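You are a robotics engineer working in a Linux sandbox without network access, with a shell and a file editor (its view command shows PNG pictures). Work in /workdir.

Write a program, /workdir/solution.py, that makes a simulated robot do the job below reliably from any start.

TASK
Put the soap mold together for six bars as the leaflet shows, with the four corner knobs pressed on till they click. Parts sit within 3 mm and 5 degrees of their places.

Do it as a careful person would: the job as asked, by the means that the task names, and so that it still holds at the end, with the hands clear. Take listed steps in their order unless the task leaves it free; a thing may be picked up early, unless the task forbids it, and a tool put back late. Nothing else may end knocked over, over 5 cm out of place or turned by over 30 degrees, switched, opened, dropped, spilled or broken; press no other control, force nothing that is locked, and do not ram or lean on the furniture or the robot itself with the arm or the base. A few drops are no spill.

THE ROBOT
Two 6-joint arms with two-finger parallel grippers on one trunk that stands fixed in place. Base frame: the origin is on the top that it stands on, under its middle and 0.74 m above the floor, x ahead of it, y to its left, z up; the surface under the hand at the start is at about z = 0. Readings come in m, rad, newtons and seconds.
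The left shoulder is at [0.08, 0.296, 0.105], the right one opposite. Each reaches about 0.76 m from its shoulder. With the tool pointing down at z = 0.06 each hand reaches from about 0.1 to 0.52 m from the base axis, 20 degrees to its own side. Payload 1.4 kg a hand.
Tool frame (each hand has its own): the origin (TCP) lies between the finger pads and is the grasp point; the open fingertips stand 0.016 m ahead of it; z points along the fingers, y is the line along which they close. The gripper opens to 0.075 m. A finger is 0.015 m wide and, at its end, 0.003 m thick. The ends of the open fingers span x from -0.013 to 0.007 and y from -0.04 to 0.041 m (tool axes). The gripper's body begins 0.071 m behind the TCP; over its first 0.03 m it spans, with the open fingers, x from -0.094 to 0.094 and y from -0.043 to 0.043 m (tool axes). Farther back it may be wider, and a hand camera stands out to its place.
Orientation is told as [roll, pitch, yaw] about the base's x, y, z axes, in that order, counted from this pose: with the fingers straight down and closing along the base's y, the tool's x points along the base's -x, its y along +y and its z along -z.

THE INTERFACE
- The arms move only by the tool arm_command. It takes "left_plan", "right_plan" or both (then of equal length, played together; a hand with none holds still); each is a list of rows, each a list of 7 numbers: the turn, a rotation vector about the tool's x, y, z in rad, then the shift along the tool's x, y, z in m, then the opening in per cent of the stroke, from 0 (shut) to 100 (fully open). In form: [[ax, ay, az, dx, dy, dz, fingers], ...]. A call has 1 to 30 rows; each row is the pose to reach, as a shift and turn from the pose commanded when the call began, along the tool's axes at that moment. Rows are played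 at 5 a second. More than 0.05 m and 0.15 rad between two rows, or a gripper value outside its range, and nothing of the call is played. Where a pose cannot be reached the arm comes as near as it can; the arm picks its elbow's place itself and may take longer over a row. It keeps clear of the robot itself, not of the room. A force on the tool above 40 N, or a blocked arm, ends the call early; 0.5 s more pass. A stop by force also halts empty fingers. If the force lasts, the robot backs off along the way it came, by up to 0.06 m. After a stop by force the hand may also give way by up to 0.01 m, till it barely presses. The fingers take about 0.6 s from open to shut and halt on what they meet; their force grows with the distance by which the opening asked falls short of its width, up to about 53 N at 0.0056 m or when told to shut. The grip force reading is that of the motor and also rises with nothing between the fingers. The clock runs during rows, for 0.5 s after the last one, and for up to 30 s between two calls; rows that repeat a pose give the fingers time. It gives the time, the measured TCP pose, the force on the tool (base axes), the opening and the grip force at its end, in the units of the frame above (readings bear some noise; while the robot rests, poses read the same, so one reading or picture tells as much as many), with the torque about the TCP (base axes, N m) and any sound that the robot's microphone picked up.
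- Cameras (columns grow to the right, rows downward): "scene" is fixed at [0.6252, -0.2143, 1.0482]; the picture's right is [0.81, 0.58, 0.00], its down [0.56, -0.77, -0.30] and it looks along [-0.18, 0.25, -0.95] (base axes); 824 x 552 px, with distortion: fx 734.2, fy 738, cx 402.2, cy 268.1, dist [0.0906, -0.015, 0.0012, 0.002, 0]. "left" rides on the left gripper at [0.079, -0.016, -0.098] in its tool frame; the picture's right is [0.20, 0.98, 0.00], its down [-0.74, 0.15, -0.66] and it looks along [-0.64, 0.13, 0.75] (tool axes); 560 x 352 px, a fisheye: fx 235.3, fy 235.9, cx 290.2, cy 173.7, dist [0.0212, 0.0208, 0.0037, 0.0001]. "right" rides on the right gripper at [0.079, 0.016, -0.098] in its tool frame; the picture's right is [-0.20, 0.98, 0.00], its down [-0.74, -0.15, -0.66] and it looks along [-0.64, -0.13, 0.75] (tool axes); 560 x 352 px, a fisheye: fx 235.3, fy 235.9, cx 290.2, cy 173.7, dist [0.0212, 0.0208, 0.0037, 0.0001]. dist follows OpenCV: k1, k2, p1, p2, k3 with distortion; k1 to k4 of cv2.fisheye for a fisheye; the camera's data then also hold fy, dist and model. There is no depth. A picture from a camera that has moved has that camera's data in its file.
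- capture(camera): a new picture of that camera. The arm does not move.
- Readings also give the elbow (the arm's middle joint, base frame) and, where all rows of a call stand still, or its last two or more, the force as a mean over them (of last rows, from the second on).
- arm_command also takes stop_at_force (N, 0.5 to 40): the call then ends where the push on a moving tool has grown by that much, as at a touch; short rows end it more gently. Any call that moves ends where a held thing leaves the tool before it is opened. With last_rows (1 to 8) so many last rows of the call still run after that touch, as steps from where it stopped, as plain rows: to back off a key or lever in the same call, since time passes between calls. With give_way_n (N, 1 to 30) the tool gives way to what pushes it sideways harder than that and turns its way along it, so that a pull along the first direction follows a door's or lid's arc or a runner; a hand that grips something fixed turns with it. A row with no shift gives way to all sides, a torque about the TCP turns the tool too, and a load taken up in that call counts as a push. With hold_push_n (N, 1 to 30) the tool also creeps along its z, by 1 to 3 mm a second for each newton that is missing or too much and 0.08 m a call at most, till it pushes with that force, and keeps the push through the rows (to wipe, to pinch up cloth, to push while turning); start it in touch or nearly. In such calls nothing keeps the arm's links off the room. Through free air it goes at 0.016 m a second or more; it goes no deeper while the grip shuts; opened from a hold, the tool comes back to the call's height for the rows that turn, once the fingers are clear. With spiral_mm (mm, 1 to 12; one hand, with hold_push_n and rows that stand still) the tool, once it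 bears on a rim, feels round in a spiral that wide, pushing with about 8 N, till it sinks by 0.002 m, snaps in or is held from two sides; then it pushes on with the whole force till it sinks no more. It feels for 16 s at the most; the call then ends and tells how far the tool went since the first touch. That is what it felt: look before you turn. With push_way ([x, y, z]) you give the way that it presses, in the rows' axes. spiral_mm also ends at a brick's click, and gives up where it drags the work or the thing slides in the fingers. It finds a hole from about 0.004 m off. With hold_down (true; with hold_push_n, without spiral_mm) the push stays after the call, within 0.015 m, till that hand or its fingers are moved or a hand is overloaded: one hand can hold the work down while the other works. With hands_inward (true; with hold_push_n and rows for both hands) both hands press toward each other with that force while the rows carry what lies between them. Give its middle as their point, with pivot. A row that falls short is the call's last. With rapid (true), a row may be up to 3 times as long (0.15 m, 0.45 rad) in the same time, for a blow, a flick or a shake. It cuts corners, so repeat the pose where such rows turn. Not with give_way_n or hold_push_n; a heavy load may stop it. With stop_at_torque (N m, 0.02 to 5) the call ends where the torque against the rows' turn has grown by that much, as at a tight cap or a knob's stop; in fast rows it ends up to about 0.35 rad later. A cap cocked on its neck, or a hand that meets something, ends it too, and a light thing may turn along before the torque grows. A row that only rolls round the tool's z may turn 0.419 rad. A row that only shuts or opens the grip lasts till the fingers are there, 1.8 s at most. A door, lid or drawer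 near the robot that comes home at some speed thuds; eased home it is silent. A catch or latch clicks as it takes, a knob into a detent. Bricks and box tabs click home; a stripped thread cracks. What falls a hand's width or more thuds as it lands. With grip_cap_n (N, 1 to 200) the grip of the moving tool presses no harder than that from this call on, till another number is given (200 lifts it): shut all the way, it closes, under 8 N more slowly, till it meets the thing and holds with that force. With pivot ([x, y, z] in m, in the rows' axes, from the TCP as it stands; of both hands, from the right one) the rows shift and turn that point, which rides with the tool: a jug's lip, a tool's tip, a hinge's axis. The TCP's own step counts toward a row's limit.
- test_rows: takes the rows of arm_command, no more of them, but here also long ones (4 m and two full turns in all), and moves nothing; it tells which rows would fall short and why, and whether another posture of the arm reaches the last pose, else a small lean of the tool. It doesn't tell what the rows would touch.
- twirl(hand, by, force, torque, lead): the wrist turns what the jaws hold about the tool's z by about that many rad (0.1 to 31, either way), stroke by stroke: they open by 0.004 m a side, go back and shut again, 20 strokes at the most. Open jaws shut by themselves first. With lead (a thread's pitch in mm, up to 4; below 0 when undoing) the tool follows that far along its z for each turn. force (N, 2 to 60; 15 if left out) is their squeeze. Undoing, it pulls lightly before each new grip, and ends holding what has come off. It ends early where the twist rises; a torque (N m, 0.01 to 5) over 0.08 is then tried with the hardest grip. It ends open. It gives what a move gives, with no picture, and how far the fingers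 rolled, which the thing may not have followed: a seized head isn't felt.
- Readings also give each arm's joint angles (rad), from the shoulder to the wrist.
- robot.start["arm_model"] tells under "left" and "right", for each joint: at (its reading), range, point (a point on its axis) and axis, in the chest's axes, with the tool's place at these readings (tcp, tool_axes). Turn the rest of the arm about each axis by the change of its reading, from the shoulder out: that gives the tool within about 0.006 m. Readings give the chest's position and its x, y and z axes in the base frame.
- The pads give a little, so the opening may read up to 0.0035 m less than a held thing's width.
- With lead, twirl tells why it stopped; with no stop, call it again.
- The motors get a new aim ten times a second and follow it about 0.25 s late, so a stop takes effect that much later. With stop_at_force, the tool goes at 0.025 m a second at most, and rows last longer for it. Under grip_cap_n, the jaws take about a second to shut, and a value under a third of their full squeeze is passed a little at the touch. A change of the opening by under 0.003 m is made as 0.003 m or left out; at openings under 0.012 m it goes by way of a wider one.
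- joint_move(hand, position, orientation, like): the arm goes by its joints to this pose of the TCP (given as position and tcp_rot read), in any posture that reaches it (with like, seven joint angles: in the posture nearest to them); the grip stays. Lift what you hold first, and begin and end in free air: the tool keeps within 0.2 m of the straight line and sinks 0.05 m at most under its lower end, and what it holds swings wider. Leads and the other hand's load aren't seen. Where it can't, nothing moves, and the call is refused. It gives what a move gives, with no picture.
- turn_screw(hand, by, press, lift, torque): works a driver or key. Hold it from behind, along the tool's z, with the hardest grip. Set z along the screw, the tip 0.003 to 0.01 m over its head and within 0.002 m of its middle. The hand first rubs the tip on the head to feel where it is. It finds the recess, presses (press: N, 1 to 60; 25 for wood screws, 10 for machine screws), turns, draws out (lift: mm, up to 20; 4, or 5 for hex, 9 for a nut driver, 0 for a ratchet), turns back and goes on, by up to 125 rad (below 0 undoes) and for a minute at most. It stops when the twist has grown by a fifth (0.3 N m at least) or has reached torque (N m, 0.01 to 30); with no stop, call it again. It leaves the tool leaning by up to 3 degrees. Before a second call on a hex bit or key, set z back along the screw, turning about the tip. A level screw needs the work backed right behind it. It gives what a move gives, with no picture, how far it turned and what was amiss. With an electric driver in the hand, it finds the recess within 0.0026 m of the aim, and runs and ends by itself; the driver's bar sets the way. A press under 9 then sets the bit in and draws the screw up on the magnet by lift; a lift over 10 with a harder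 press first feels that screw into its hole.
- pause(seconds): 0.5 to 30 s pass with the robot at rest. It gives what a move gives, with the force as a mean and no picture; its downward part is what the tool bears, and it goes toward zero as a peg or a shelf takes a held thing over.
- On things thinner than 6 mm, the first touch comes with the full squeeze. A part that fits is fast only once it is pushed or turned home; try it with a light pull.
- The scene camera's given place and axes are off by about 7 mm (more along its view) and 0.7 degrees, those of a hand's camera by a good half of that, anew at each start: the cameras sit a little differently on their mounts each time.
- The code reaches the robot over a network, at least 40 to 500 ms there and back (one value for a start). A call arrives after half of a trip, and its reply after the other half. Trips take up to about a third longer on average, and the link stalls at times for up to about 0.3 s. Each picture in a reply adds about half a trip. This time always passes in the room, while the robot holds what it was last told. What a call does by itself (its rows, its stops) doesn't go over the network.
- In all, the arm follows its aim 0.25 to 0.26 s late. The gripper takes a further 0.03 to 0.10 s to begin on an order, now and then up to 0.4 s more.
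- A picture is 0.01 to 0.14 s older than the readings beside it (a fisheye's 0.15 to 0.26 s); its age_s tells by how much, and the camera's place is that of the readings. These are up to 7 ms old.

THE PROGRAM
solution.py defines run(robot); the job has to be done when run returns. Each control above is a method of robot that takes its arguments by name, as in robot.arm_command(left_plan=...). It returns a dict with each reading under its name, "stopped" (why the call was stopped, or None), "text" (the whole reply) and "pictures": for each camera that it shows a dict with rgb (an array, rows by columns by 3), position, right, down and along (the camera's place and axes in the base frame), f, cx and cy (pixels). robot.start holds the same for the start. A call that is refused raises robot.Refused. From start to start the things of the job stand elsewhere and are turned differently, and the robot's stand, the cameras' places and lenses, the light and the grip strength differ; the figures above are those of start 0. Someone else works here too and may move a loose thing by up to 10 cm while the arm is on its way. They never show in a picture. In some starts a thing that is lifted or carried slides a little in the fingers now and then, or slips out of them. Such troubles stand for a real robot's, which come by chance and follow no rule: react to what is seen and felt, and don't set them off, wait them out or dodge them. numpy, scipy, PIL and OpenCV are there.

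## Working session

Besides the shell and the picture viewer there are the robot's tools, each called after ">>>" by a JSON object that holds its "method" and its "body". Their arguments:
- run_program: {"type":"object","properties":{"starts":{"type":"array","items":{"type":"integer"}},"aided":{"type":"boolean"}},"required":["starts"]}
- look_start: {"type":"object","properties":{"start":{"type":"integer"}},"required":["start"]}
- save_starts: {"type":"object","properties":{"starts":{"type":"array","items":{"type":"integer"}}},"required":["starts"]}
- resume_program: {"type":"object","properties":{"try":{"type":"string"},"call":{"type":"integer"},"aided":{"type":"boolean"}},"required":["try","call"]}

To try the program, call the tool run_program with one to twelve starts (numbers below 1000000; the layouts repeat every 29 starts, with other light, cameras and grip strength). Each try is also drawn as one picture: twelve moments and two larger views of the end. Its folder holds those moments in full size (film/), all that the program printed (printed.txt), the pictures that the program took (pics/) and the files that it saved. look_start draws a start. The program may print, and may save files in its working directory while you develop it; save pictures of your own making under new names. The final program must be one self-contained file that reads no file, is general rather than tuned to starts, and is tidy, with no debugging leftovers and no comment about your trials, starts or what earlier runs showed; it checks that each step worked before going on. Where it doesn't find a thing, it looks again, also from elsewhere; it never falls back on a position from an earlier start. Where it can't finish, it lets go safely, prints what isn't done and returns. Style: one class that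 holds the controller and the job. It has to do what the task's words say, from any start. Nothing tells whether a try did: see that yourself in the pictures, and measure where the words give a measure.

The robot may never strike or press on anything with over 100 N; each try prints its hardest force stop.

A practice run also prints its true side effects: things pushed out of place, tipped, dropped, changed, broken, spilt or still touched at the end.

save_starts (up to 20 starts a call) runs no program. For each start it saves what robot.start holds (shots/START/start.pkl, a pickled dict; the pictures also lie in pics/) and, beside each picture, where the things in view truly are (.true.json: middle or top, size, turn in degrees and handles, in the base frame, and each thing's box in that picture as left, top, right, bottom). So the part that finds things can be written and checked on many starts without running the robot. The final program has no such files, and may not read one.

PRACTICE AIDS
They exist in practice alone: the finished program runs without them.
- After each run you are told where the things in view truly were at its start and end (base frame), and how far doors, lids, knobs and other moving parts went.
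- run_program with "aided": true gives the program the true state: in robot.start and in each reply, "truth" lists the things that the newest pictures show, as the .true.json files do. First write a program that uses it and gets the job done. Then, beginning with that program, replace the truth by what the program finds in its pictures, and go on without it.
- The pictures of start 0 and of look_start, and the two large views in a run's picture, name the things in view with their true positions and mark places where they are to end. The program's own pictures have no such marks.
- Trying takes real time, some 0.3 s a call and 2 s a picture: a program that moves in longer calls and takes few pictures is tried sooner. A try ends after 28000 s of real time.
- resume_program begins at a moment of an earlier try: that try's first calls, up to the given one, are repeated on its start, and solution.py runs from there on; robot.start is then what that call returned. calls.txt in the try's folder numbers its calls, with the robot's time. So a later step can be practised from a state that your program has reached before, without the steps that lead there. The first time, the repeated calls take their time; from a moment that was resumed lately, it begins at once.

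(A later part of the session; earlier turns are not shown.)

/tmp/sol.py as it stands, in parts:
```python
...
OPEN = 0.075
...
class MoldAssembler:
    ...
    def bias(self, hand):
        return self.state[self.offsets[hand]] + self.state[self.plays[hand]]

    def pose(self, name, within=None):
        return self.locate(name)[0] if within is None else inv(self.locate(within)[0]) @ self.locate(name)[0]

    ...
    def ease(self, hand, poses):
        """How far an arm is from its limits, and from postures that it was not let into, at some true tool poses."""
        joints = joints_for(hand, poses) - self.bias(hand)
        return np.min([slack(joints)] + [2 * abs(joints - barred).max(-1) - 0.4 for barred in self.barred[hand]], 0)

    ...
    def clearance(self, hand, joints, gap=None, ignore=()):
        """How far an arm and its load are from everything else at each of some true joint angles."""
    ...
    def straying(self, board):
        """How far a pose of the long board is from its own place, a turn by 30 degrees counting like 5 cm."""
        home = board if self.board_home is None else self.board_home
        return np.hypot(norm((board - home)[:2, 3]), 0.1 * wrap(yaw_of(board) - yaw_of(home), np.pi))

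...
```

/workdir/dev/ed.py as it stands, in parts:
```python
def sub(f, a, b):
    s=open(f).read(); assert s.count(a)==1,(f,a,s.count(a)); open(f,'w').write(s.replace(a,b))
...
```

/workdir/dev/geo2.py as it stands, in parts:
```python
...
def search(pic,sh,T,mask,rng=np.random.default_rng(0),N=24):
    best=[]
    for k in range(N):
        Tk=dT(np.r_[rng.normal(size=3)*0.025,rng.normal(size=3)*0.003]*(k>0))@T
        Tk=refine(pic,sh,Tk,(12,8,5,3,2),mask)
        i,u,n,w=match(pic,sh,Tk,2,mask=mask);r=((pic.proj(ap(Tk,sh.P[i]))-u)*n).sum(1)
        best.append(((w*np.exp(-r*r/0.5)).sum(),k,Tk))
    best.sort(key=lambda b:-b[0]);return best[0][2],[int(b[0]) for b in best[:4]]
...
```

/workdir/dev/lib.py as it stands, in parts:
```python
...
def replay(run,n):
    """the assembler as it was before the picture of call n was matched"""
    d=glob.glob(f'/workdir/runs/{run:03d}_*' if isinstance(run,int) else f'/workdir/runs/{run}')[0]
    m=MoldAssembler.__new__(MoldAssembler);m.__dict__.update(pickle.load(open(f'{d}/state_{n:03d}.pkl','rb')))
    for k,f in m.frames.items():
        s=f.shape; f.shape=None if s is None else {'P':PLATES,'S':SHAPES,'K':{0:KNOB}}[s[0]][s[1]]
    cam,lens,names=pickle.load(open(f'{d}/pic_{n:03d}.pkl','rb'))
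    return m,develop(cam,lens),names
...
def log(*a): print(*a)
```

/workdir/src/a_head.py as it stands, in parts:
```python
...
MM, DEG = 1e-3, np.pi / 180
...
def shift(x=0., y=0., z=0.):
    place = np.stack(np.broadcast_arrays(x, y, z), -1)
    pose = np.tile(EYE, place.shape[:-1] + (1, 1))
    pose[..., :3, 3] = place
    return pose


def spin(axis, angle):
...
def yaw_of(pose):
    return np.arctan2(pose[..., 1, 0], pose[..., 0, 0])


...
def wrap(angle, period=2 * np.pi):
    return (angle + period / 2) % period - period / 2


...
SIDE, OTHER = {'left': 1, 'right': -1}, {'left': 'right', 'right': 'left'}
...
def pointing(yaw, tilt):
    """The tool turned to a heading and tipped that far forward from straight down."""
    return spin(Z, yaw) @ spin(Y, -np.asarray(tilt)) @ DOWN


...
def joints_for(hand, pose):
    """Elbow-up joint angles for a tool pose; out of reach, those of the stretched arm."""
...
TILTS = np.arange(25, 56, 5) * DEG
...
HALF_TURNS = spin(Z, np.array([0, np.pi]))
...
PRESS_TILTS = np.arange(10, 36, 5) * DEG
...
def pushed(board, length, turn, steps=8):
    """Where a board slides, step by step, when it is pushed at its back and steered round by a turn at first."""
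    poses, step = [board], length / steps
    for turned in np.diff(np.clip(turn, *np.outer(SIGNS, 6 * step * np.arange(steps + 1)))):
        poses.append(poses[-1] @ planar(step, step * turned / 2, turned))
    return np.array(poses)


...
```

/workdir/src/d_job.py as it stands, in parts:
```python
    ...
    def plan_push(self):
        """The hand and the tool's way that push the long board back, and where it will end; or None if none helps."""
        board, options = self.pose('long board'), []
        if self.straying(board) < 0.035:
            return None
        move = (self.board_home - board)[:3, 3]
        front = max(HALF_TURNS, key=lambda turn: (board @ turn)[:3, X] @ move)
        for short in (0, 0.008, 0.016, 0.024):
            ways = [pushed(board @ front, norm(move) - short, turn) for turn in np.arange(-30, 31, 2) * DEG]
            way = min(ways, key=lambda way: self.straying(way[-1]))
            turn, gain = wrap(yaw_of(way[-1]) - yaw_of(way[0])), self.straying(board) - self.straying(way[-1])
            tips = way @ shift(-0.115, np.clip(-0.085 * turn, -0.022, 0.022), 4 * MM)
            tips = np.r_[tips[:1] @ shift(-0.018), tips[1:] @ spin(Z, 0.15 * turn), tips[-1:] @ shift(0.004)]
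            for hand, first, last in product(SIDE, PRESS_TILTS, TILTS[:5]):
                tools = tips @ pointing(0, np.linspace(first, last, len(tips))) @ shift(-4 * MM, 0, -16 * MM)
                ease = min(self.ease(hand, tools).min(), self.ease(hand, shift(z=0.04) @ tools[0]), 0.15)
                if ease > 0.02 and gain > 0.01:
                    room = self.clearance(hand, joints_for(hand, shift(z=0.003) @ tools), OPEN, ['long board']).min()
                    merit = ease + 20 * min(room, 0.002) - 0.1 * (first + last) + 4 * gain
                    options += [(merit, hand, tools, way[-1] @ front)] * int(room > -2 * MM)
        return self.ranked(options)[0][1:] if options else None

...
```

```bash
cd /workdir; sed -n 351,701p src/d_job.py
```

```text
                self.sway(hand, part, stuck + 0.3)
            else:
                self.glide(hand, self.holding_at(hand, part, max(height - 0.01, low - 0.004)), 0.003)
            log('   down', stuck, (self.offset(part) / spread(1, 1)).round(1))
            stuck = 0 if height - self.height(part) > 2.5 * MM else stuck + 1
        return stuck < 4

    def let_go(self, hand, part, gap):
        """Leaves the held part in its seat in the mold and checks it."""
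        self.set_gap(hand, gap)
        self.unchecked = hand, part, self.pose(hand, part), gap
        self.add(part, 'base', self.frames['seat'].rest, spread((1, 1, 0.5), (0.6, 0.6, 3)))
        self.rise(hand, 0.05)
        self.check()

    def check(self):
        """Looks whether the part that was put in last is home. A plate that stands high is taken out again."""
        hand, part, grip, gap = self.unchecked
        if norm(self.pose(hand, part)[:3, 3]) > 0.15:
            self.travel(hand, shift(z=0.05) @ self.pose(part) @ grip)
        self.look(hand, part)
        self.unchecked = None
        log('   end', part, (self.offset(part) / spread(1, 1)).round(1))
        if part not in KNOBS and self.height(part) + abs(self.offset(part)[Y]) * self.frames[part].shape.half > 3.5 * MM:
            self.take(hand, part, grip, gap)
            self.rise(hand, HOVER, 0.005)

    def deliver(self, hand, part):
        """Puts the held part where it belongs or, if it is badly held for that, where it can be taken anew."""
        has_seat = self.choose_seat(hand, part, 'base', self.free_seats(part[:-2]))
        if part in KNOBS:
            upright = has_seat and -0.05 < -self.holding_at(hand, part, 0)[Z, X] < 0.7
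            return self.put_on(hand, part) if upright else self.lay_down(hand, part)
        if has_seat and not self.has_slid(part) and self.insert(hand, part, 0.054):
            return self.let_go(hand, part, 0.02)
        self.put_back(hand, part)

    # ------------------------------------------------------------ the plates

    def fit_plate(self, kind):
        hand, part, grip = self.plan_plate(kind)
        board = self.frames[part].parent
        self.take(hand, part, grip, 0.034)
        self.relax(hand)
        self.doubt(board, spread(FLAT + (1,), (2, 2, 0)))
        self.rise(hand, 0.025, 0.005)
        self.rise(hand, HOVER - 0.02)
        self.check_grip(self.snap(hand), part)
        self.deliver(hand, part)

    def has_slid(self, part):
        """Whether a held plate has moved far in the fingers since it was gripped."""
        slide = self.state[self.frames[part].slot]
        return bool((abs(slide) > spread((20, 7, 20), (12, 20, 12))).any())

    def insert(self, hand, part, height):
        """Lowers the held plate into its seat from a height. Tells whether it is in; if not, it is lifted out."""
        overs = self.holding_at(hand, part, HOVER + np.array([0, 0.01, 0.02]))
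        self.travel(hand, overs[np.count_nonzero(self.ease(hand, overs[1:]) > 0.06)])
        self.look_at_seat(hand)
        for _ in range(3):
            if self.frames['seat'].parent == 'base' and self.has_slid(part):
                break
            self.line_up(hand, part, height)
            if self.lower(hand, part, 1.5 * MM) or self.height(part) < 8 * MM:
                self.relax(hand)
                return True
            height = self.height(part) + 8 * MM
        self.glide(hand, self.holding_at(hand, part, max(self.height(part), HOVER)), 0.005)
        return False

    def put_back(self, hand, part):
        """Stands the held plate in its clips again."""
        board, stand = clips_of(part)
        if not (self.choose_seat(hand, part, board, [stand]) and self.insert(hand, part, 0.026)):
            raise RuntimeError(f'the {part} goes neither into the mold nor back into its clips')
        self.set_gap(hand, 0.03)
        self.add(part, board, self.in_clips(part), 2 * IN_CLIPS)
        self.rise(hand, 0.05)

    # ------------------------------------------------------------ the knobs

    def knob_grips(self, hand, name, tilts, lifts=(0,)):
        """Clear and easy tool poses that pinch a loose knob's rim: their merit, tilts against its axis and poses."""
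        pose = self.pose(name)
        axis = pose[:3, Z] * np.sign(pose[Z, Z] + 1e-9)
        lean = np.arccos(min(axis[Z], 1))
        own = shift(*pose[:3, 3]) @ spin(Z, np.arctan2(axis[Y], axis[X])) @ spin(Y, lean)
        headings, tilts, lifts = mesh(HEADINGS, tilts, lifts).T
        tools = shift(z=lifts) @ own @ pinching(np.zeros(3), headings, tilts, (3 + 4 * np.sin(lean) ** 2) * MM)
        ways = np.array([backed(tools, distance) for distance in (0, 0.025, 0.05)])
        ease = self.ease(hand, ways).min(0)
        some = np.flatnonzero((ease > 0.05) & (tools[:, Z, Z] < -0.65) & (abs(tools[:, Z, Y]) < 0.6))
        joints = joints_for(hand, ways[:, some])
        room = self.clearance(hand, joints, KNOB_GAP, [name]).min(0, initial=1)
        leeway = self.leeway(hand, joints - self.bias(hand), KNOB_GAP).min(0, initial=1)
        merit = (np.minimum(ease[some], 0.3) + 15 * np.minimum(room - 0.004, 0) + 10 * np.minimum(leeway - 0.015, 0)
                 - 8 * lifts[some] - 0.15 * abs(tools[some, Z, Y]))
        return merit[room > 0], tilts[some[room > 0]], tools[some[room > 0]]

    def pressing(self, hand):
        """For each tilt, how well a hand presses a knob onto the free post where that is easiest."""
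        places = np.array([(self.pose('base') @ seat)[:3, 3] for seat in self.free_seats('knob')])
        ease = self.hover_ease(hand, pinching(places, heading_to(hand, places), PRESS_TILTS[:, None]), 0.04)
        return np.minimum(ease.max(1), 0.25) - 0.3 * abs(PRESS_TILTS - 15 * DEG)

    def plan_knob(self, name):
        """The best way to take a knob that lies flat straight to a post: merit, hand and the tool's pose."""
        options = []
        for hand in SIDE if self.pose(name)[Z, Z] > 0.98 else ():
            merits = self.pressing(hand)
            for ease, tilt, tool in zip(*self.knob_grips(hand, name, PRESS_TILTS)):
                merit = min(ease, merits[abs(PRESS_TILTS - tilt).argmin()]) - 0.01 * abs(joints_for(hand, tool)[5])
                options += [(merit, hand, tool)] * int(merit > 0.03)
        return self.ranked(options)[0] if options else (0, None, None)

    def laying_spots(self, name):
        """Free places on the boards from where a knob is easy to bring to a post."""
        grid = mesh(np.arange(-0.08, 0.081, 0.02), np.arange(-0.09, 0.091, 0.03), [0.024])
        spots = np.concatenate([carry(self.pose(board), grid) for board in STANDS])
        spots = spots[self.room_at(spots + [0, 0, 0.026], [name]) > 0.0395]
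        fetch = np.max([np.minimum(self.ease(hand, pinching(spots, heading_to(hand, spots), PRESS_TILTS[:, None])),
                                   self.pressing(hand)[:, None]).max(0) for hand in SIDE], 0)
        return spots[fetch > fetch.max() - 0.03]

    def layings(self, hand, held, spots):
        """Tool poses that set a knob, held in some pose, down on one of the spots as flat as may be, with merits."""
        downs = pointing(*mesh(HEADINGS, KNOB_TILTS).T)
        knobs = downs @ held
        lean = np.arccos(np.clip(knobs[:, Z, Z], -1, 1))
        lift = BOARD_TOP + knob_height(lean) + MM - knobs[:, Z, 3]
        some = np.flatnonzero(lean < lean.min() + 25 * DEG)
        spot = spots[self.random.integers(len(spots), size=len(some))]
        tools = shift(spot[:, X], spot[:, Y], lift[some]) @ downs[some]
        ease = self.hover_ease(hand, tools, 0.04)
        merits = np.minimum(ease, 0.2) - 0.3 * np.maximum(lean[some] - 10 * DEG, 0)
        return list(zip(merits[ease > 0.03], tools[ease > 0.03]))

    def can_lay(self, hand, name, tool):
        return self.clearance(hand, joints_for(hand, shift(z=3 * MM) @ tool), KNOB_GAP, [name]) > 0

    def plan_relay(self, name):
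        """The hand and the tool's pose with which a knob is best taken to be laid flat where it is easy to fetch."""
        spots = self.laying_spots(name)
        options = [(merit + min(ease - 0.2, 0), hand, tool, end) for hand in SIDE
                   for ease, _, tool in zip(*self.knob_grips(hand, name, ANY_TILTS, (0, 3 * MM, 6 * MM)))
                   for merit, end in self.layings(hand, inv(tool) @ self.pose(name), spots)]
        for _, hand, tool, end in self.ranked(options):
            if self.can_lay(hand, name, end):
                return hand, tool
        raise RuntimeError(f'no hand gets at the {name}')

    def inspect(self, name):
        """Looks at a spotted knob from close by, with the hand that is likely to take it. Tells whether it is one."""
        _, hand, tool = self.plan_knob(name)
        views = [(1, hand, backed(tool, 0.05))] if hand else []
        headings, tilts = mesh(HEADINGS, KNOB_TILTS[:-2]).T
        tools = backed(pinching(self.pose(name)[:3, 3], headings, tilts), 0.065)
        for hand in SIDE:
            joints = joints_for(hand, tools)
            merits = np.minimum(self.ease(hand, tools), 8 * self.clearance(hand, joints, KNOB_GAP).clip(-1, 0.03))
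            views += [(merit - 0.02 * abs(turn) - 0.05 * abs(tilt - 20 * DEG), hand, tool)
                      for merit, turn, tilt, tool in zip(merits, joints[:, 5], tilts, tools) if merit > 0]
        place = self.pose(name)[:3, 3]
        for _, hand, tool in self.ranked(views)[:1]:
            self.opening[hand] = 100 * KNOB_GAP / OPEN
            self.travel(hand, tool)
            picture = self.snap(hand)
            self.learn_around(picture, ['base', *STANDS])
            if self.make_out(picture, name):
                self.tell_faces(picture, name)
                return True
        self.mirages.append(place)
        self.frames[name].shape = None
        return False

    def next_knob(self):
        """The handiest of the spotted knobs, seen from close by. If none was spotted, the hands look for one."""
        if self.waiting('knob'):
            name = max(self.waiting('knob'), key=lambda name: self.plan_knob(name)[0])
            if self.inspect(name):
                return name
            raise RuntimeError(f'the {name} is not where it was expected')
        for picture in self.lookouts():
            self.spot_knobs(picture)
            for name in self.waiting('knob'):
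                if self.inspect(name):
                    return name
        self.mirages.clear()
        raise RuntimeError('no loose knob can be found')

    def tell_faces(self, picture, name):
        """Turns a knob's frame over if the picture shows that its hole is on the other side. Tells whether it did."""
        eye = self.pose(picture.camera, name)[:3, 3]
        wrong = abs(eye[Z]) > 0.4 * norm(eye) and self.hole_shows(picture, name) != (eye[Z] < 0)
        if wrong:
            self.add(name, None, self.pose(name) @ spin(Y, np.pi), spread((3, 3, 0), 2))
        return wrong

    def fit_knob(self):
        """Takes the handiest knob: straight to a post if it can be, else to a better place."""
        name = self.next_knob()
        merit, hand, tool = self.plan_knob(name)
        log('   knob plan', name, round(merit, 2), hand, self.pose(name)[:3, 3], self.pose(name)[:3, 2])
        if hand:
            self.take_knob(hand, name, tool)
            return self.deliver(hand, name)
        for _ in range(2):
            hand, tool = self.plan_relay(name)
            self.travel(hand, backed(tool, 0.05))
            if not self.tell_faces(self.look(hand, name, wide=True), name):
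                self.take_knob(hand, name, tool)
                return self.lay_down(hand, name)
        raise RuntimeError(f'it is not clear which way round the {name} lies')

    def take_knob(self, hand, name, tool):
        self.take(hand, name, inv(self.pose(name)) @ tool, KNOB_GAP, 0.05)
        tool = self.pose(hand)
        self.follow(hand, self.aim(hand, np.array([shift(z=0.008) @ tool, backed(tool, 0.045)])), 0.008)

    def lay_down(self, hand, name):
        """Sets the held knob down, as flat as may be, where it is easy to fetch."""
        spots = self.laying_spots(name)
        options = [option for _ in range(5) for option in self.layings(hand, self.pose(name, hand), spots)]
        end = next((tool for _, tool in self.ranked(options) if self.can_lay(hand, name, tool)), None)
        if end is None:
            raise RuntimeError(f'there is no place to lay the {name} down')
        self.travel(hand, shift(z=0.04) @ end)
        self.steer(hand, shift(z=0.01) @ end)
        self.glide(hand, end)
        self.set_gap(hand, KNOB_GAP)
        self.add(name, None, self.pose(name), spread(5, 3))
        self.rise(hand, 0.04)

    def put_on(self, hand, name):
        """Sets the held knob on its pin and presses it home."""
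        self.travel(hand, self.holding_at(hand, name, 0.035))
        self.look_at_seat(hand)
        self.heard = ''
        for _ in range(3):
            self.line_up(hand, name, 0.0135)
            if self.lower(hand, name, 5 * MM) and self.press(hand, name):
                return self.let_go(hand, name, KNOB_GAP)
        self.rise(hand, 0.04)
        self.lay_down(hand, name)
        raise RuntimeError(f'the {name} does not go onto its pin')

    def clicked(self):
        return 'snap' in self.heard or 'click' in self.heard

    def press(self, hand, name):
        """Presses a held knob down its pin ever harder. Tells whether it has clicked."""
        joints, force = self.aim(hand, self.holding_at(hand, name, 0)), 0
        newton = windup(hand, joints, self.pose(name)[:3, 3], [0, 0, -1])
        while force < 36 and not self.clicked():
            self.follow(hand, joints + np.outer(force + np.linspace(0, 4, 4)[1:], newton))
            force += 4
        log('   pressed', force, self.clicked(), (self.offset(name) / spread(1, 1)).round(1), self.reading[hand + '_force'])
        self.follow(hand, joints + np.outer(np.linspace(force, 0, 8)[1:], newton))
        return self.clicked()

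    # ------------------------------------------------------------ the job

    def left_to_do(self):
        return [kind for kind in SEATS for _ in self.free_seats(kind)]

    def advance(self):
        """Does the step that the state of the job calls for. Tells whether there was one."""
        kinds, (pull, puller) = self.left_to_do(), self.pull_needed()
        loads = [(hand, part) for hand in SIDE for part in self.on(hand)]
        if self.unchecked:
            self.check()
        elif kinds and not self.base_is_handy(pull):
            self.tow_base(pull)
        elif loads:
            self.deliver(*loads[0])
        elif pull is not EYE:
            self.pull_board(puller, pull)
        elif kinds and kinds[0] in PLATES:
            self.fit_plate(kinds[0])
        elif push := self.plan_push():
            self.push_board(*push)
        elif kinds:
            self.fit_knob()
        else:
            return False
        return True

    def withdraw(self, hand):
        """After a mishap: keeps a part that is still held, lets go of anything else and lifts the hand."""
        for part in self.on(hand):
            if not self.holds(hand, self.frames[part].shape.thickness):
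                self.add(part, None, self.pose(part), spread(10, 30))
                if part[:-2] in PLATES: raise KeyError('plate lost')
        if self.pose(hand)[Z, 3] < 0.15:
            self.relax(hand)
            if not self.on(hand) and self.opening[hand] == 0:
                self.set_gap(hand, min(self.gap(hand) + 0.014, OPEN))
            slants = mesh(*[(-0.6, -0.3, 0, 0.3, 0.6)] * 2, [1])
            ways = shift(*np.multiply.outer(slants.T, (0.015, 0.03, 0.05))) @ self.pose(hand)
            rooms = np.minimum(self.clearance(hand, joints_for(hand, ways)), 0.1 * self.ease(hand, ways)).clip(-1, 0.01)
            merits = 10 * (rooms.sum(1) - 0.01 * norm(slants[:, :2], axis=1))
            self.glide(hand, self.ranked(list(zip(merits, ways[:, -1])))[0][1])
            self.rise(hand, max(0.15 - self.pose(hand)[Z, 3], 0))

    def set_aside(self, hand, part):
        """Sets a held part down on a free spot of the table."""
        spots = planar(*mesh(np.arange(0.2, 0.56, 0.04), np.arange(-0.28, 0.3, 0.04), HEADINGS[::2]).T)
        tools = spots @ shift(z=MM + KNOB_HALF * (part in KNOBS)) @ inv(self.pose(part, hand))
        for tool in tools[np.argsort(-self.hover_ease(hand, tools, 0.04))[:300]]:
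            if self.clearance(hand, joints_for(hand, shift(z=0.01) @ tool), KNOB_GAP) > 0.008:
                self.travel(hand, shift(z=0.04) @ tool)
                self.glide(hand, tool)
                self.set_gap(hand, KNOB_GAP)
                self.add(part, None, self.pose(part), spread(3, 3))
                return self.rise(hand, 0.06)

    def give_up(self, reason):
        """Empties and parks the hands, and tells what is not done."""
        undone = self.left_to_do() + ['the long board is not back in its place'] * (self.board_home is not None and bool(self.straying(self.pose('long board')) > 0.05))
        for hand in SIDE:
            try:
                self.withdraw(hand)
                for part in self.on(hand):
                    self.set_aside(hand, part)
                self.park(hand)
            except (RuntimeError, self.robot.Refused) as error:
                undone.append(str(error))
        print(f"Gave up, as {reason or 'nothing brings the job on'}. Not done: {', '.join(undone)}.")

    def run(self):
        self.prepare()
        least, steps, mishap = np.inf, 0, None
        while self.setbacks < 8 and steps < 16:
            try:
                for hand in SIDE if mishap else ():
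                    self.withdraw(hand)
                mishap = None
                self.survey()
                if not self.advance():
                    return print('The mold is put together.')
            except (RuntimeError, self.robot.Refused) as error:
                mishap = error
                self.setbacks += 1
                log('!! mishap', error)
                self.mishap_hook()
            steps += 1
            if len(self.left_to_do()) < least:
                least, steps, self.setbacks = len(self.left_to_do()), 0, 0
                self.barred = {hand: [] for hand in SIDE}
        self.give_up(mishap)
```

```bash
cd /workdir/dev; cat r10.py; cat lib.py; cat ed.py; cat sumry.sh; cat ex8.py; cat ex6.py; ls /workdir/runs | tr '\n' ' '
```

```text
from lib import *
import re
for run in sys.argv[1:]:
    n=int(re.search(r'> push_board #(\d+)',open(f'/workdir/runs/{run}/log.txt').read()).group(1))
    ns=sorted(int(f[-7:-4]) for f in glob.glob(f'/workdir/runs/{run}/state_*.pkl'))
    m,pic,names=replay(run,min(k for k in ns if k>n))
    for h in SIDE: m.joints[h]=m.homes[h]
    t=time.time();hand,tools,end=m.plan_push();b=m.pose('long board');H=m.board_home
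    print(run,hand,b[:2,3],round(yaw_of(b)/DEG),'->',end[:2,3],round(yaw_of(end)/DEG),'home',H[:2,3],round(yaw_of(H)/DEG),round(m.straying(end),3),np.arccos(-tools[[0,-1],2,2])/DEG,m.ease(hand,tools).min().round(2),round(time.time()-t,1))
import sys,os,glob,pickle,json,time,cv2,numpy as np
sys.path.insert(0,'/workdir/dev')
np.set_printoptions(precision=3,suppress=True,linewidth=170)
src=''.join(open(f).read() for f in sorted(glob.glob('/workdir/src/[a-e]_*.py')))
open('/tmp/sol.py','w').write(src)
exec(compile(src,'/tmp/sol.py','exec'))
from mont import mont
class Fake:
    def __init__(s,n): s.start=pickle.load(open(f'/workdir/shots/{n}/start.pkl','rb'));s.true=json.load(open(f'/workdir/shots/{n}/pics/000_scene.true.json'))['things']
    def capture(s,camera): return {'pictures':s.start['pictures']}
def overlay(m,pic,names,s=2):
    im=cv2.resize(np.uint8(pic.rgb[:,:,::-1]),None,fx=s,fy=s,interpolation=cv2.INTER_CUBIC)
    for k,n in enumerate(names):
        p,st=m.outline(pic,n)
        if len(p):
            for u in m.imaged(pic,n,p,st).pixels: cv2.circle(im,(int((u[0]+.5)*s),int((u[1]+.5)*s)),1 if s>1.5 else 0,[(0,0,255),(255,0,0),(0,255,255),(255,0,255)][k%4],-1)
    return im
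def replay(run,n):
    """the assembler as it was before the picture of call n was matched"""
    d=glob.glob(f'/workdir/runs/{run:03d}_*' if isinstance(run,int) else f'/workdir/runs/{run}')[0]
    m=MoldAssembler.__new__(MoldAssembler);m.__dict__.update(pickle.load(open(f'{d}/state_{n:03d}.pkl','rb')))
    for k,f in m.frames.items():
        s=f.shape; f.shape=None if s is None else {'P':PLATES,'S':SHAPES,'K':{0:KNOB}}[s[0]][s[1]]
    cam,lens,names=pickle.load(open(f'{d}/pic_{n:03d}.pkl','rb'))
    return m,develop(cam,lens),names
def relcov(m,a,b,pt):
    (A,ta),(B,tb)=m.locate(a),m.locate(b);t=ta-tb;p=carry(A,np.array([pt]))[0]
    J=B[:3,:3].T@(t[3:]+np.cross(t[:3].T,p).T);return np.sqrt(np.diag(J@m.cov@J.T))
def log(*a): print(*a)
def sub(f, a, b):
    s=open(f).read(); assert s.count(a)==1,(f,a,s.count(a)); open(f,'w').write(s.replace(a,b))
def between(f, a, b, new):
    s=open(f).read(); i=s.index(a); j=s.index(b,i); open(f,'w').write(s[:i]+new+s[j:])
A,B,C,D=['/workdir/src/'+x for x in ('a_head.py','b_see.py','c_move.py','d_job.py')]
#!/bin/bash
# usage: sumry.sh RUN
for d in /workdir/runs/$1_*; do
  echo "== $(basename $d) $(tail -1 $d/printed.txt | cut -c1-150) | $(tail -1 $d/log.txt | cut -c1-60)"
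  echo "   tows $(grep -c '^> tow_base' $d/log.txt) pulls $(grep -c '^> pull_board' $d/log.txt) pushes $(grep -c '^> push_board' $d/log.txt) lays $(grep -c '^> lay_down' $d/log.txt) sways $(grep -c 'down [1-4]' $d/log.txt) press $(grep pressed $d/log.txt | awk '{printf "%s%s ",$2,($3=="True"?"":"!")}') ends $(grep '^   end' $d/log.txt | sed 's/.* \(-\?[0-9.]*\) *\]/\1/' | tr '\n' ' ')"
  grep -n -E "!!|#[0-9]+ (arm|joint).*(stopped|reach|thud|left|slip)" $d/log.txt | cut -c1-190 | head -8
done
MAX_MISHAPS = 3
def run(robot):
    m = MoldAssembler(robot)
    try:
        m.prepare()
        m.survey()
        for pic in m.lookouts():
            m.spot_knobs(pic)
            log('spots', pic.n, [m.pose(k)[:2, 3] for k in m.waiting('knob')], true_of(m, 'knob'))
            if not getattr(pic, 'dumped', 0): m.match(pic, ['base'])
        m.survey()
        for kind in ('short wall', 'cross divider'):
            hand, part, grip = m.plan_plate(kind)
            m.take(hand, part, grip, 0.034)
            m.relax(hand); m.rise(hand, 0.025, 0.005); m.rise(hand, 0.055)
            m.check_grip(m.snap(hand), part)
            m.put_back(hand, part)
            m.survey()
            log('truth', true_of(m, kind), m.pose(part, 'short board')[:3, 3])
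    except Exception:
        log(_tb.format_exc())
        print(_tb.format_exc().split('\n')[-2])
def run(robot):
    m = resumed(robot, '014_start0', 22)
    m.survey()
    hand = 'left'
    m.opening[hand] = 100
    def grip(tilt): return shift(-0.104, 0.04, BOARD_TOP) @ pointing(0, tilt * DEG) @ shift(-7 * MM, 0, -16 * MM)
    for F in (8, 14, 20):
        B = m.pose('long board')
        tilt = next(t for t in range(20, 60, 2) if m.hover_ease(hand, B @ grip(t), 0.02) > 0.06)
        g = grip(tilt)
        log('F', F, 'tilt', tilt, 'clear', m.clearance(hand, joints_for(hand, B @ g), OPEN, ['long board']))
        m.travel(hand, shift(z=0.02) @ B @ g)
        m.look(hand, 'long board')
        m.steer(hand, shift(z=0.008) @ m.pose('long board') @ g)
        m.look(hand, 'long board')
        log('before', true_of(m, 'board'))
        T = m.pose('long board') @ g
        m.glide(hand, T, 0.004)
        def pushing(T, force):
            j = m.aim(hand, T)
            return j + windup(hand, j, carry(T, np.array([[7 * MM, 0, 16 * MM]]))[0], force)
        m.follow(hand, np.array([pushing(T, [0, 0, -f]) for f in np.linspace(0, F, 8)]), 0.02, 3)
        log('pressed', m.pose(hand)[:3, 3] - T[:3, 3], m.reading['left_force'], m.reading['text'][-200:] if 'short' in m.reading['text'] else '')
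        for k in range(1, 5):
            m.follow(hand, pushing(shift(-0.02 * k) @ T, [0, 0, -F])[None], 0.008, 3)
            m.snap(hand)
            log(k, m.pose(hand)[:3, 3] - T[:3, 3], m.reading['left_force'], true_of(m, 'board'))
        m.follow(hand, np.array([pushing(m.pose(hand), [0, 0, -f]) for f in np.linspace(F, 0, 6)]), 0.02, 2)
        m.rise(hand, 0.04)
        m.survey()
        log('after', true_of(m, 'long'), true_of(m, 'board'))
003_start2 004_start2 005_start22 006_start30 007_start1 008_start1 009_start13 010_start14 011_start2 012_start0 012_start2 013_start0 013_start13 013_start2 013_start4 013_start9 014_start0 014_start13 014_start19 014_start22 014_start27 014_start3 014_start4 014_start9 015_start0 016_start0 016_start12 016_start13 016_start19 016_start28 016_start9 017_start0 017_start12 017_start13 017_start19 017_start22 017_start25 017_start27 017_start28 017_start3 017_start9 018_start3 019_start7 020_start22 020_start7 021_start10 021_start12 021_start20 021_start21 021_start24 021_start25 021_start27 021_start28 021_start3 021_start7 
```

```bash
cd /workdir/dev; export OMP_NUM_THREADS=1 OPENBLAS_NUM_THREADS=1; cat > r11.py <<'EOF'
from lib import *
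import re
run=sys.argv[1]
n=int(re.search(r'> push_board #(\d+)',open(f'/workdir/runs/{run}/log.txt').read()).group(1))
ns=sorted(int(f[-7:-4]) for f in glob.glob(f'/workdir/runs/{run}/state_*.pkl'))
m,pic,names=replay(run,min(k for k in ns if k>n))
for h in SIDE: m.joints[h]=m.homes[h]
self=m
board=m.pose('long board');H=m.board_home
print(board[:2,3],yaw_of(board)/DEG,H[:2,3],yaw_of(H)/DEG, {h:m.bias(h)/DEG for h in SIDE})
move = (self.board_home - board)[:3, 3]
front = max(HALF_TURNS, key=lambda turn: (board @ turn)[:3, X] @ move)
for short in (0, 0.008, 0.016, 0.024,0.032):
    ways = [pushed(board @ front, norm(move) - short, turn) for turn in np.arange(-30, 31, 2) * DEG]
    way = min(ways, key=lambda way: self.straying(way[-1]))
    turn, gain = wrap(yaw_of(way[-1]) - yaw_of(way[0])), self.straying(board) - self.straying(way[-1])
    tips = way @ shift(-0.115, np.clip(-0.085 * turn, -0.022, 0.022), 4 * MM)
    tips = np.r_[tips[:1] @ shift(-0.018), tips[1:] @ spin(Z, 0.15 * turn), tips[-1:] @ shift(0.004)]
    print('short',short,'turn',turn/DEG,'stray',self.straying(way[-1]))
    for hand in ['left']:
      for last in np.arange(25,66,5)*DEG:
        tools = tips @ pointing(0, np.linspace(20*DEG, last, len(tips))) @ shift(-4 * MM, 0, -16 * MM)
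        print('  ',hand,round(last/DEG),self.ease(hand,tools).round(2),self.clearance(hand, joints_for(hand, shift(z=0.003) @ tools), OPEN, ['long board']).min().round(4))
EOF
python3 r11.py 021_start20
```

```text
[0.646 0.067] -15.553989093877117 [0.802 0.085] -7.393038495803755 {'left': array([-0.873, -0.962,  1.532, -3.931, -2.25 ,  1.244]), 'right': array([-0.497,  0.033, -0.757, -0.965, -0.75 ,  2.139])}
short 0 turn 19.99994597958447 stray 0.026500820123952204
   left 25 [ 0.38  0.13 -0.06 -0.06 -0.06 -0.06 -0.06 -0.06 -0.06 -0.06] -0.0209
   left 30 [ 0.38  0.16 -0.06 -0.06 -0.06 -0.06 -0.06 -0.06 -0.06 -0.06] -0.0164
   left 35 [ 0.38  0.18 -0.06 -0.06 -0.06 -0.06 -0.06 -0.06 -0.06 -0.06] -0.0119
   left 40 [ 0.38  0.2  -0.06 -0.06 -0.06 -0.06 -0.06 -0.06 -0.06 -0.06] -0.0074
   left 45 [ 0.38  0.21  0.04 -0.06 -0.06 -0.06 -0.06 -0.06 -0.06 -0.06] -0.003
   left 50 [ 0.38  0.23  0.11 -0.06 -0.06 -0.06 -0.06 -0.06 -0.06 -0.06] -0.0016
   left 55 [ 0.38  0.25  0.15 -0.06 -0.06 -0.06 -0.06 -0.06 -0.06  0.09] -0.0113
   left 60 [0.38 0.26 0.19 0.05 0.07 0.09 0.1  0.1  0.1  0.24] -0.0235
   left 65 [0.38 0.27 0.22 0.13 0.16 0.19 0.21 0.22 0.23 0.33] -0.0356
short 0.008 turn 17.999949775562104 stray 0.02783766615393381
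   left 25 [ 0.38  0.15 -0.06 -0.06 -0.06 -0.06 -0.06 -0.06 -0.06 -0.06] -0.019
   left 30 [ 0.38  0.17 -0.06 -0.06 -0.06 -0.06 -0.06 -0.06 -0.06 -0.06] -0.0144
   left 35 [ 0.38  0.19 -0.06 -0.06 -0.06 -0.06 -0.06 -0.06 -0.06 -0.06] -0.0097
   left 40 [ 0.38  0.21  0.01 -0.06 -0.06 -0.06 -0.06 -0.06 -0.06 -0.06] -0.0051
   left 45 [ 0.38  0.22  0.09 -0.06 -0.06 -0.06 -0.06 -0.06 -0.06 -0.06] -0.0007
   left 50 [ 0.38  0.24  0.14 -0.06 -0.06 -0.06 -0.06 -0.06 -0.06 -0.06] 0.0004
   left 55 [0.38 0.25 0.18 0.06 0.07 0.07 0.06 0.05 0.03 0.19] -0.0113
   left 60 [0.38 0.27 0.21 0.14 0.16 0.18 0.19 0.2  0.2  0.3 ] -0.0235
   left 65 [0.38 0.28 0.25 0.2  0.23 0.25 0.27 0.29 0.3  0.38] -0.0356
short 0.016 turn 17.999949775562104 stray 0.03109047437103561
   left 25 [ 0.38  0.16 -0.06 -0.06 -0.06 -0.06 -0.06 -0.06 -0.06 -0.06] -0.0175
   left 30 [ 0.38  0.18 -0.06 -0.06 -0.06 -0.06 -0.06 -0.06 -0.06 -0.06] -0.0129
   left 35 [ 0.38  0.2  -0.06 -0.06 -0.06 -0.06 -0.06 -0.06 -0.06 -0.06] -0.0082
   left 40 [ 0.38  0.22  0.07 -0.06 -0.06 -0.06 -0.06 -0.06 -0.06 -0.06] -0.0036
   left 45 [ 0.38  0.23  0.12 -0.06 -0.06 -0.06 -0.06 -0.06 -0.06 -0.06] 0.0008
   left 50 [ 0.38  0.25  0.17 -0.06 -0.06 -0.06 -0.06 -0.06 -0.06  0.08] 0.0009
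   left 55 [0.38 0.26 0.2  0.1  0.11 0.12 0.12 0.13 0.12 0.24] -0.0113
   left 60 [0.38 0.28 0.24 0.16 0.19 0.21 0.23 0.24 0.25 0.34] -0.0235
   left 65 [0.38 0.29 0.26 0.21 0.25 0.28 0.3  0.32 0.33 0.41] -0.0356
short 0.024 turn 17.999949775562104 stray 0.03597949289833622
   left 25 [ 0.38  0.17 -0.06 -0.06 -0.06 -0.06 -0.06 -0.06 -0.06 -0.06] -0.016
   left 30 [ 0.38  0.19 -0.06 -0.06 -0.06 -0.06 -0.06 -0.06 -0.06 -0.06] -0.0114
   left 35 [ 0.38  0.21  0.04 -0.06 -0.06 -0.06 -0.06 -0.06 -0.06 -0.06] -0.0067
   left 40 [ 0.38  0.23  0.11 -0.06 -0.06 -0.06 -0.06 -0.06 -0.06 -0.06] -0.0021
   left 45 [ 0.38  0.24  0.15 -0.06 -0.06 -0.06 -0.06 -0.06 -0.06 -0.06] 0.0023
   left 50 [ 0.38  0.26  0.19  0.07  0.03  0.01 -0.01 -0.06 -0.06  0.15] 0.0009
   left 55 [0.38 0.27 0.22 0.14 0.14 0.16 0.17 0.18 0.18 0.28] -0.0112
   left 60 [0.38 0.29 0.25 0.2  0.21 0.24 0.26 0.28 0.29 0.37] -0.0235
   left 65 [0.38 0.3  0.28 0.24 0.27 0.3  0.33 0.35 0.36 0.44] -0.0356
short 0.032 turn 17.999949775562104 stray 0.04184673203254633
   left 25 [ 0.38  0.18 -0.06 -0.06 -0.06 -0.06 -0.06 -0.06 -0.06 -0.06] -0.0145
   left 30 [ 0.38  0.2  -0.01 -0.06 -0.06 -0.06 -0.06 -0.06 -0.06 -0.06] -0.0099
   left 35 [ 0.38  0.22  0.08 -0.06 -0.06 -0.06 -0.06 -0.06 -0.06 -0.06] -0.0052
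   left 40 [ 0.38  0.23  0.14 -0.06 -0.06 -0.06 -0.06 -0.06 -0.06 -0.06] -0.0006
   left 45 [ 0.38  0.25  0.18  0.04 -0.06 -0.06 -0.06 -0.06 -0.06 -0.06] 0.0038
   left 50 [0.38 0.27 0.21 0.13 0.08 0.09 0.09 0.09 0.09 0.21] 0.001
   left 55 [0.38 0.28 0.24 0.19 0.17 0.19 0.21 0.22 0.23 0.32] -0.0112
   left 60 [0.38 0.29 0.27 0.23 0.23 0.26 0.29 0.31 0.32 0.4 ] -0.0234
   left 65 [0.38 0.31 0.3  0.27 0.29 0.32 0.35 0.38 0.39 0.46] -0.0356
```

```bash
cd /workdir/dev; export OMP_NUM_THREADS=1 OPENBLAS_NUM_THREADS=1; python3 - <<'EOF'
from ed import *
sub(D,"""            for hand, first, last in product(SIDE, PRESS_TILTS, TILTS[:5]):
                tools = tips @ pointing(0, np.linspace(first, last, len(tips))) @ shift(-4 * MM, 0, -16 * MM)
""","""            for hand, first, last in product(SIDE, PRESS_TILTS, TILTS[:6]):
                tilts = last + (first - last) * np.linspace(1, 0, len(tips)) ** 2
                tools = tips @ pointing(0, tilts) @ shift(-4 * MM, 0, -16 * MM)
""")
EOF
python3 r10.py 021_start20 021_start7 021_start10 021_start12 021_start21 021_start24 021_start3 021_start28 017_start0 017_start13 017_start19 017_start27 017_start9 2>&1 | tail -20
```

```text
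021_start20 left [0.646 0.067] -16 -> [0.779 0.064] 2 home [0.802 0.085] -7 0.036 [14.974 49.927] 0.13 0.1
021_start7 left [0.66  0.084] -12 -> [0.775 0.089] 6 home [0.782 0.102] 1 0.018 [19.999 49.97 ] 0.2 0.1
021_start10 left [0.649 0.099] -7 -> [0.774 0.088] -5 home [0.773 0.085] -3 0.005 [15.021 40.025] 0.16 0.3
021_start12 left [0.623 0.074] -3 -> [0.774 0.091] 7 home [0.781 0.096] 3 0.012 [15.08  50.078] 0.19 0.1
021_start21 left [0.645 0.085] -9 -> [0.77  0.084] 1 home [0.778 0.095] -8 0.019 [14.892 44.984] 0.19 0.2
021_start24 left [0.626 0.096] -3 -> [0.787 0.087] -3 home [0.787 0.086] -1 0.003 [10.043 45.042] 0.19 0.2
021_start3 left [0.635 0.082] -2 -> [0.757 0.092] 6 home [0.757 0.083] 12 0.014 [14.837 44.844] 0.23 0.2
021_start28 left [0.618 0.095] 1 -> [0.78  0.097] 1 home [0.779 0.081] 12 0.025 [10.015 45.013] 0.23 0.2
017_start0 left [0.654 0.087] -9 -> [0.781 0.094] 5 home [0.78  0.102] 2 0.01 [19.987 50.07 ] 0.19 0.2
017_start13 left [0.638 0.082] -5 -> [0.745 0.091] 7 home [0.745 0.088] 9 0.005 [14.976 45.039] 0.25 0.2
017_start19 left [0.625 0.092] -2 -> [0.807 0.098] 2 home [0.807 0.098] 0 0.003 [14.97  49.988] 0.13 0.2
017_start27 left [0.655 0.09 ] -10 -> [0.752 0.095] 8 home [0.751 0.108] 3 0.015 [19.933 45.036] 0.17 0.2
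017_start9 left [0.638 0.1  ] -3 -> [0.767 0.11 ] 5 home [0.766 0.117] 1 0.011 [14.961 45.016] 0.21 0.2
```

```bash
cd /workdir/runs; for s in 20 21 7 28 3; do echo == $s; grep -E "   pull|     drag|   push|   at " 021_start$s/log.txt | cut -c1-200 | awk '/   at/{if($0!=p)c=1; k=substr($0,index($0,"long board"),36); if(k!=q)print "     ",k; q=k; next}{print}' | head -24; done
```

```text
== 20
      long board [0.8   0.086] -7 | short 
      long board [0.801 0.084] -8 | short 
      long board [0.802 0.085] -7 | short 
   pull [0.637 0.062] -16 from [0.8   0.087] -7
     drag 11.0 [-30.   2.  -0.] [-2. -5. -0.] [ 6.1 -1.5 -0.6 -0.4  0.7  3.3] x 0 [ -0.   -0.  -10.4 766.3  87.7  -0.1] [5.3, 0.1, 4.1]
     drag 11.0 [-30.  -6.  -0.] [-5. -6. -0.] [ 5.5 -1.2 -0.4 -1.   0.7  2.6] x -1 [ -0.1  -0.  -12.9 732.9  82.7  -0.1] [4.7, -0.3, 3.7]
     drag 11.0 [-31.  -7.  -0.] [-7. -7. -0.] [ 6.5 -1.3 -0.7  0.1  0.8  2.6] x -1 [ -0.1  -0.  -14.  700.2  76.5  -0. ] [7.1, -0.1, 4.0]
     drag 11.0 [-34.  -7.  -0.] [-7. -8. -0.] [ 6.9 -1.4 -0.5 -0.5  1.2  2.6] x -1 [ -0.   -0.  -13.3 667.5  69.6  -0.1] [3.8, 0.7, 4.1]
     drag 11.0 [-25.  -8.   0.] [-8. -8. -0.] [ 6.7 -1.3 -0.5 -0.3  1.2  2.3] x -1 [ -0.    0.  -13.8 642.   62.   -0. ] [4.2, 0.9, 2.7]
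      long board [0.642 0.062] -15 | short
      long board [0.643 0.064] -15 | short
      long board [0.644 0.063] -16 | short
      long board [0.645 0.065] -16 | short
      long board [0.645 0.066] -15 | short
      long board [0.645 0.066] -16 | short
      long board [0.645 0.067] -16 | short
      long board [0.646 0.067] -16 | short
   push [0.156 0.019 0.   ] 0.02 left [24.973 44.986] 0.14714202221709624 [-0.016 -0.002]
      long board [0.783 0.037] -10 | short
   push [0.019 0.048 0.   ] -0.19 left [34.968 44.986] -0.059033985407731276 [0. 0.]
   push [0.019 0.048 0.   ] -0.19 left [34.94  44.986] -0.059092992618073784 [0. 0.]
      long board [0.783 0.038] -10 | short
   push [0.019 0.048 0.   ] -0.2 left [34.911 39.986] -0.059149904310919973 [0. 0.]
   push [0.019 0.048 0.   ] -0.22 left [34.879 39.986] -0.05920743418661388 [-0.003 -0.007]
== 21
      long board [0.778 0.094] -8 | short 
      long board [0.778 0.095] -8 | short 
   pull [0.641 0.094] -10 from [0.776 0.095] -7
     drag 11.0 [-34.   1.  -0.] [-1. -1.  0.] [ 5.8 -0.6 -0.4  1.   0.8  1. ] x 2 [  0.3  -0.1  -9.4 738.8  97.3  -0. ] [5.7, -0.6, 5.2]
     drag 11.0 [-31.   1.  -0.] [-3. -2.  0.] [ 6.1 -1.  -0.5  0.3  0.5  1.8] x 2 [  0.3   0.1  -7.6 710.   98.5   0. ] [4.4, 1.0, 5.1]
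     drag 11.0 [-34.  -4.  -0.] [-4. -1.  0.] [ 6.  -1.4 -0.5  0.3  0.6  2.3] x 3 [  0.2   0.1  -9.2 674.4  95.    0. ] [4.5, -1.3, 3.9]
     drag 11.0 [-28.  -2.  -0.] [-6. -1.  0.] [ 6.  -1.4 -0.5  0.1  0.6  2.4] x 3 [  0.2   0.   -7.8 647.8  93.4   0. ] [3.8, 0.0, 4.1]
      long board [0.651 0.095] -8 | short 
      long board [0.652 0.095] -8 | short 
      long board [0.649 0.091] -9 | short 
      long board [0.646 0.088] -9 | short 
      long board [0.646 0.087] -9 | short 
      long board [0.645 0.086] -9 | short 
      long board [0.645 0.085] -9 | short 
   push [0.133 0.009 0.   ] 0.09 left [14.892 45.006] 0.1923379921873337 [0. 0.]
      long board [0.776 0.066] -10 | short
      long board [0.776 0.064] -10 | short
      long board [0.776 0.063] -10 | short
      long board [0.775 0.062] -10 | short
      long board [0.775 0.061] -10 | short
      long board [0.774 0.061] -10 | short
      long board [0.774 0.06 ] -10 | short
   push [ 0.004  0.035 -0.   ] -1.96 right [ 9.979 24.994] -0.5969807217342966 [0. 0.]
   push [ 0.004  0.035 -0.   ] -1.96 right [ 9.998 24.994] -0.5971469305561734 [0. 0.]
== 7
      long board [0.776 0.098] 1 | short b
      long board [0.782 0.102] 1 | short b
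   pull [0.65 0.08] -14 from [0.784 0.1  ] 1
     drag 11.0 [-29.  -3.  -0.] [-3. -3. -0.] [ 5.8 -1.8 -0.8 -1.4  0.6  2.9] x 1 [  0.4   0.2  -3.3 751.3  97.8   0. ] [5.2, 0.6, 4.2]
     drag 11.0 [-29.  -9.  -0.] [-6. -2. -0.] [ 5.9 -2.  -0.8 -0.3  0.7  3.2] x 1 [  0.3   0.2  -6.3 718.   89.6   0. ] [5.6, -0.6, 3.6]
     drag 11.0 [-32.  -7.  -0.] [-7. -2. -0.] [ 5.9 -2.1 -0.7 -0.1  0.8  3.2] x 1 [  0.3   0.1  -9.6 681.5  83.3   0. ] [3.4, 0.3, 3.1]
     drag 11.0 [-24.  -6.  -0.] [-8. -2. -0.] [ 5.8 -2.1 -0.5 -0.3  0.9  3.3] x 0 [  0.2   0.1 -12.6 653.4  78.1   0. ] [4.2, -0.2, 2.6]
      long board [0.653 0.08 ] -13 | short
      long board [0.654 0.08 ] -13 | short
      long board [0.655 0.08 ] -13 | short
      long board [0.658 0.082] -12 | short
      long board [0.659 0.083] -12 | short
      long board [0.66  0.083] -12 | short
      long board [0.66  0.084] -12 | short
   push [0.122 0.018 0.   ] 0.07 left [24.999 44.982] 0.16761135779560857 [0. 0.]
      long board [0.789 0.068] -1 | short 
      long board [0.79  0.069] -1 | short 
== 28
      long board [0.778 0.083] 12 | short 
      long board [0.779 0.081] 12 | short 
   pull [0.615 0.093] 0 from [0.78  0.082] 12
     drag 11.0 [-28.   1.   0.] [-4.  1. -0.] [ 5.9 -1.4 -0.5 -0.   0.7  3. ] x 1 [  0.1  -0.1   7.3 745.6  81.9  -0. ] [5.1, -0.9, 3.2]
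     drag 11.0 [-32.  -4.  -0.] [-6.  5. -0.] [ 5.9 -1.7 -0.5  0.6  0.4  3.3] x 1 [  0.1   0.    1.8 705.8  78.2  -0. ] [4.3, -0.9, 3.0]
     drag 11.0 [-31.   5.  -0.] [-8.  6. -0.] [ 6.  -1.9 -0.5  0.2  0.3  3.5] x 2 [  0.1   0.    1.  673.   83.   -0. ] [4.1, -0.9, 3.0]
     drag 11.0 [-32.   3.  -0.] [-9.  7. -0.] [ 6.  -1.8 -0.6 -0.2  0.4  3.6] x 1 [  0.   -0.    1.5 642.1  86.4  -0. ] [4.6, -1.1, 2.0]
     drag 11.0 [-27.   5.   0.] [-9.  8. -0.] [ 6.  -1.8 -0.5  0.   0.4  3.6] x 1 [ -0.    0.    0.7 614.2  91.7   0. ] [7.1, -3.5, 1.8]
      long board [0.615 0.092] 1 | short b
      long board [0.616 0.092] 0 | short b
      long board [0.617 0.094] 1 | short b
      long board [0.618 0.094] 1 | short b
      long board [0.618 0.095] 1 | short b
   push [ 0.162 -0.014  0.   ] -0.06 left [35.013 45.011] 0.11184064098202248 [-0.024  0.002]
      long board [0.753 0.102] 10 | short 
      long board [0.754 0.102] 10 | short 
      long board [0.754 0.103] 10 | short 
      long board [0.753 0.104] 10 | short 
== 3
      long board [0.758 0.083] 12 | short 
      long board [0.757 0.083] 12 | short 
   pull [0.626 0.087] -3 from [0.762 0.079] 12
     drag 11.0 [-29.  -1.  -0.] [-4.  2.  0.] [ 5.4 -0.4 -0.4  0.3  1.2 -2.2] x 1 [  0.2  -0.2   6.9 726.7  77.   -0.1] [5.7, -1.5, 4.4]
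     drag 11.0 [-33.  -3.  -0.] [-5.  6.  0.] [ 5.6 -0.8 -0.3  0.   1.3 -1.5] x 1 [  0.1   0.1   1.6 687.7  74.5  -0. ] [4.3, -1.9, 2.2]
     drag 11.0 [-34.   1.  -0.] [-5. 10.  0.] [ 5.7 -1.  -0.4  0.   1.2 -1.4] x 1 [  0.2  -0.   -3.9 647.2  76.2  -0. ] [4.4, -2.5, 3.1]
     drag 11.0 [-20.   7.  -0.] [-6. 12.  0.] [ 5.6 -1.  -0.2  0.   1.4 -1.2] x 1 [  0.1  -0.1  -1.6 630.2  83.6  -0.1] [3.0, -0.5, 1.4]
      long board [0.633 0.084] -2 | short 
      long board [0.635 0.084] -2 | short 
      long board [0.635 0.083] -2 | short 
      long board [0.635 0.082] -2 | short 
   push [0.123 0.002 0.   ] 0.03 left [34.837 44.95 ] 0.15698529962238686 [-0.008 -0.   ]
      long board [0.753 0.083] 10 | short 
      long board [0.753 0.082] 10 | short 
```

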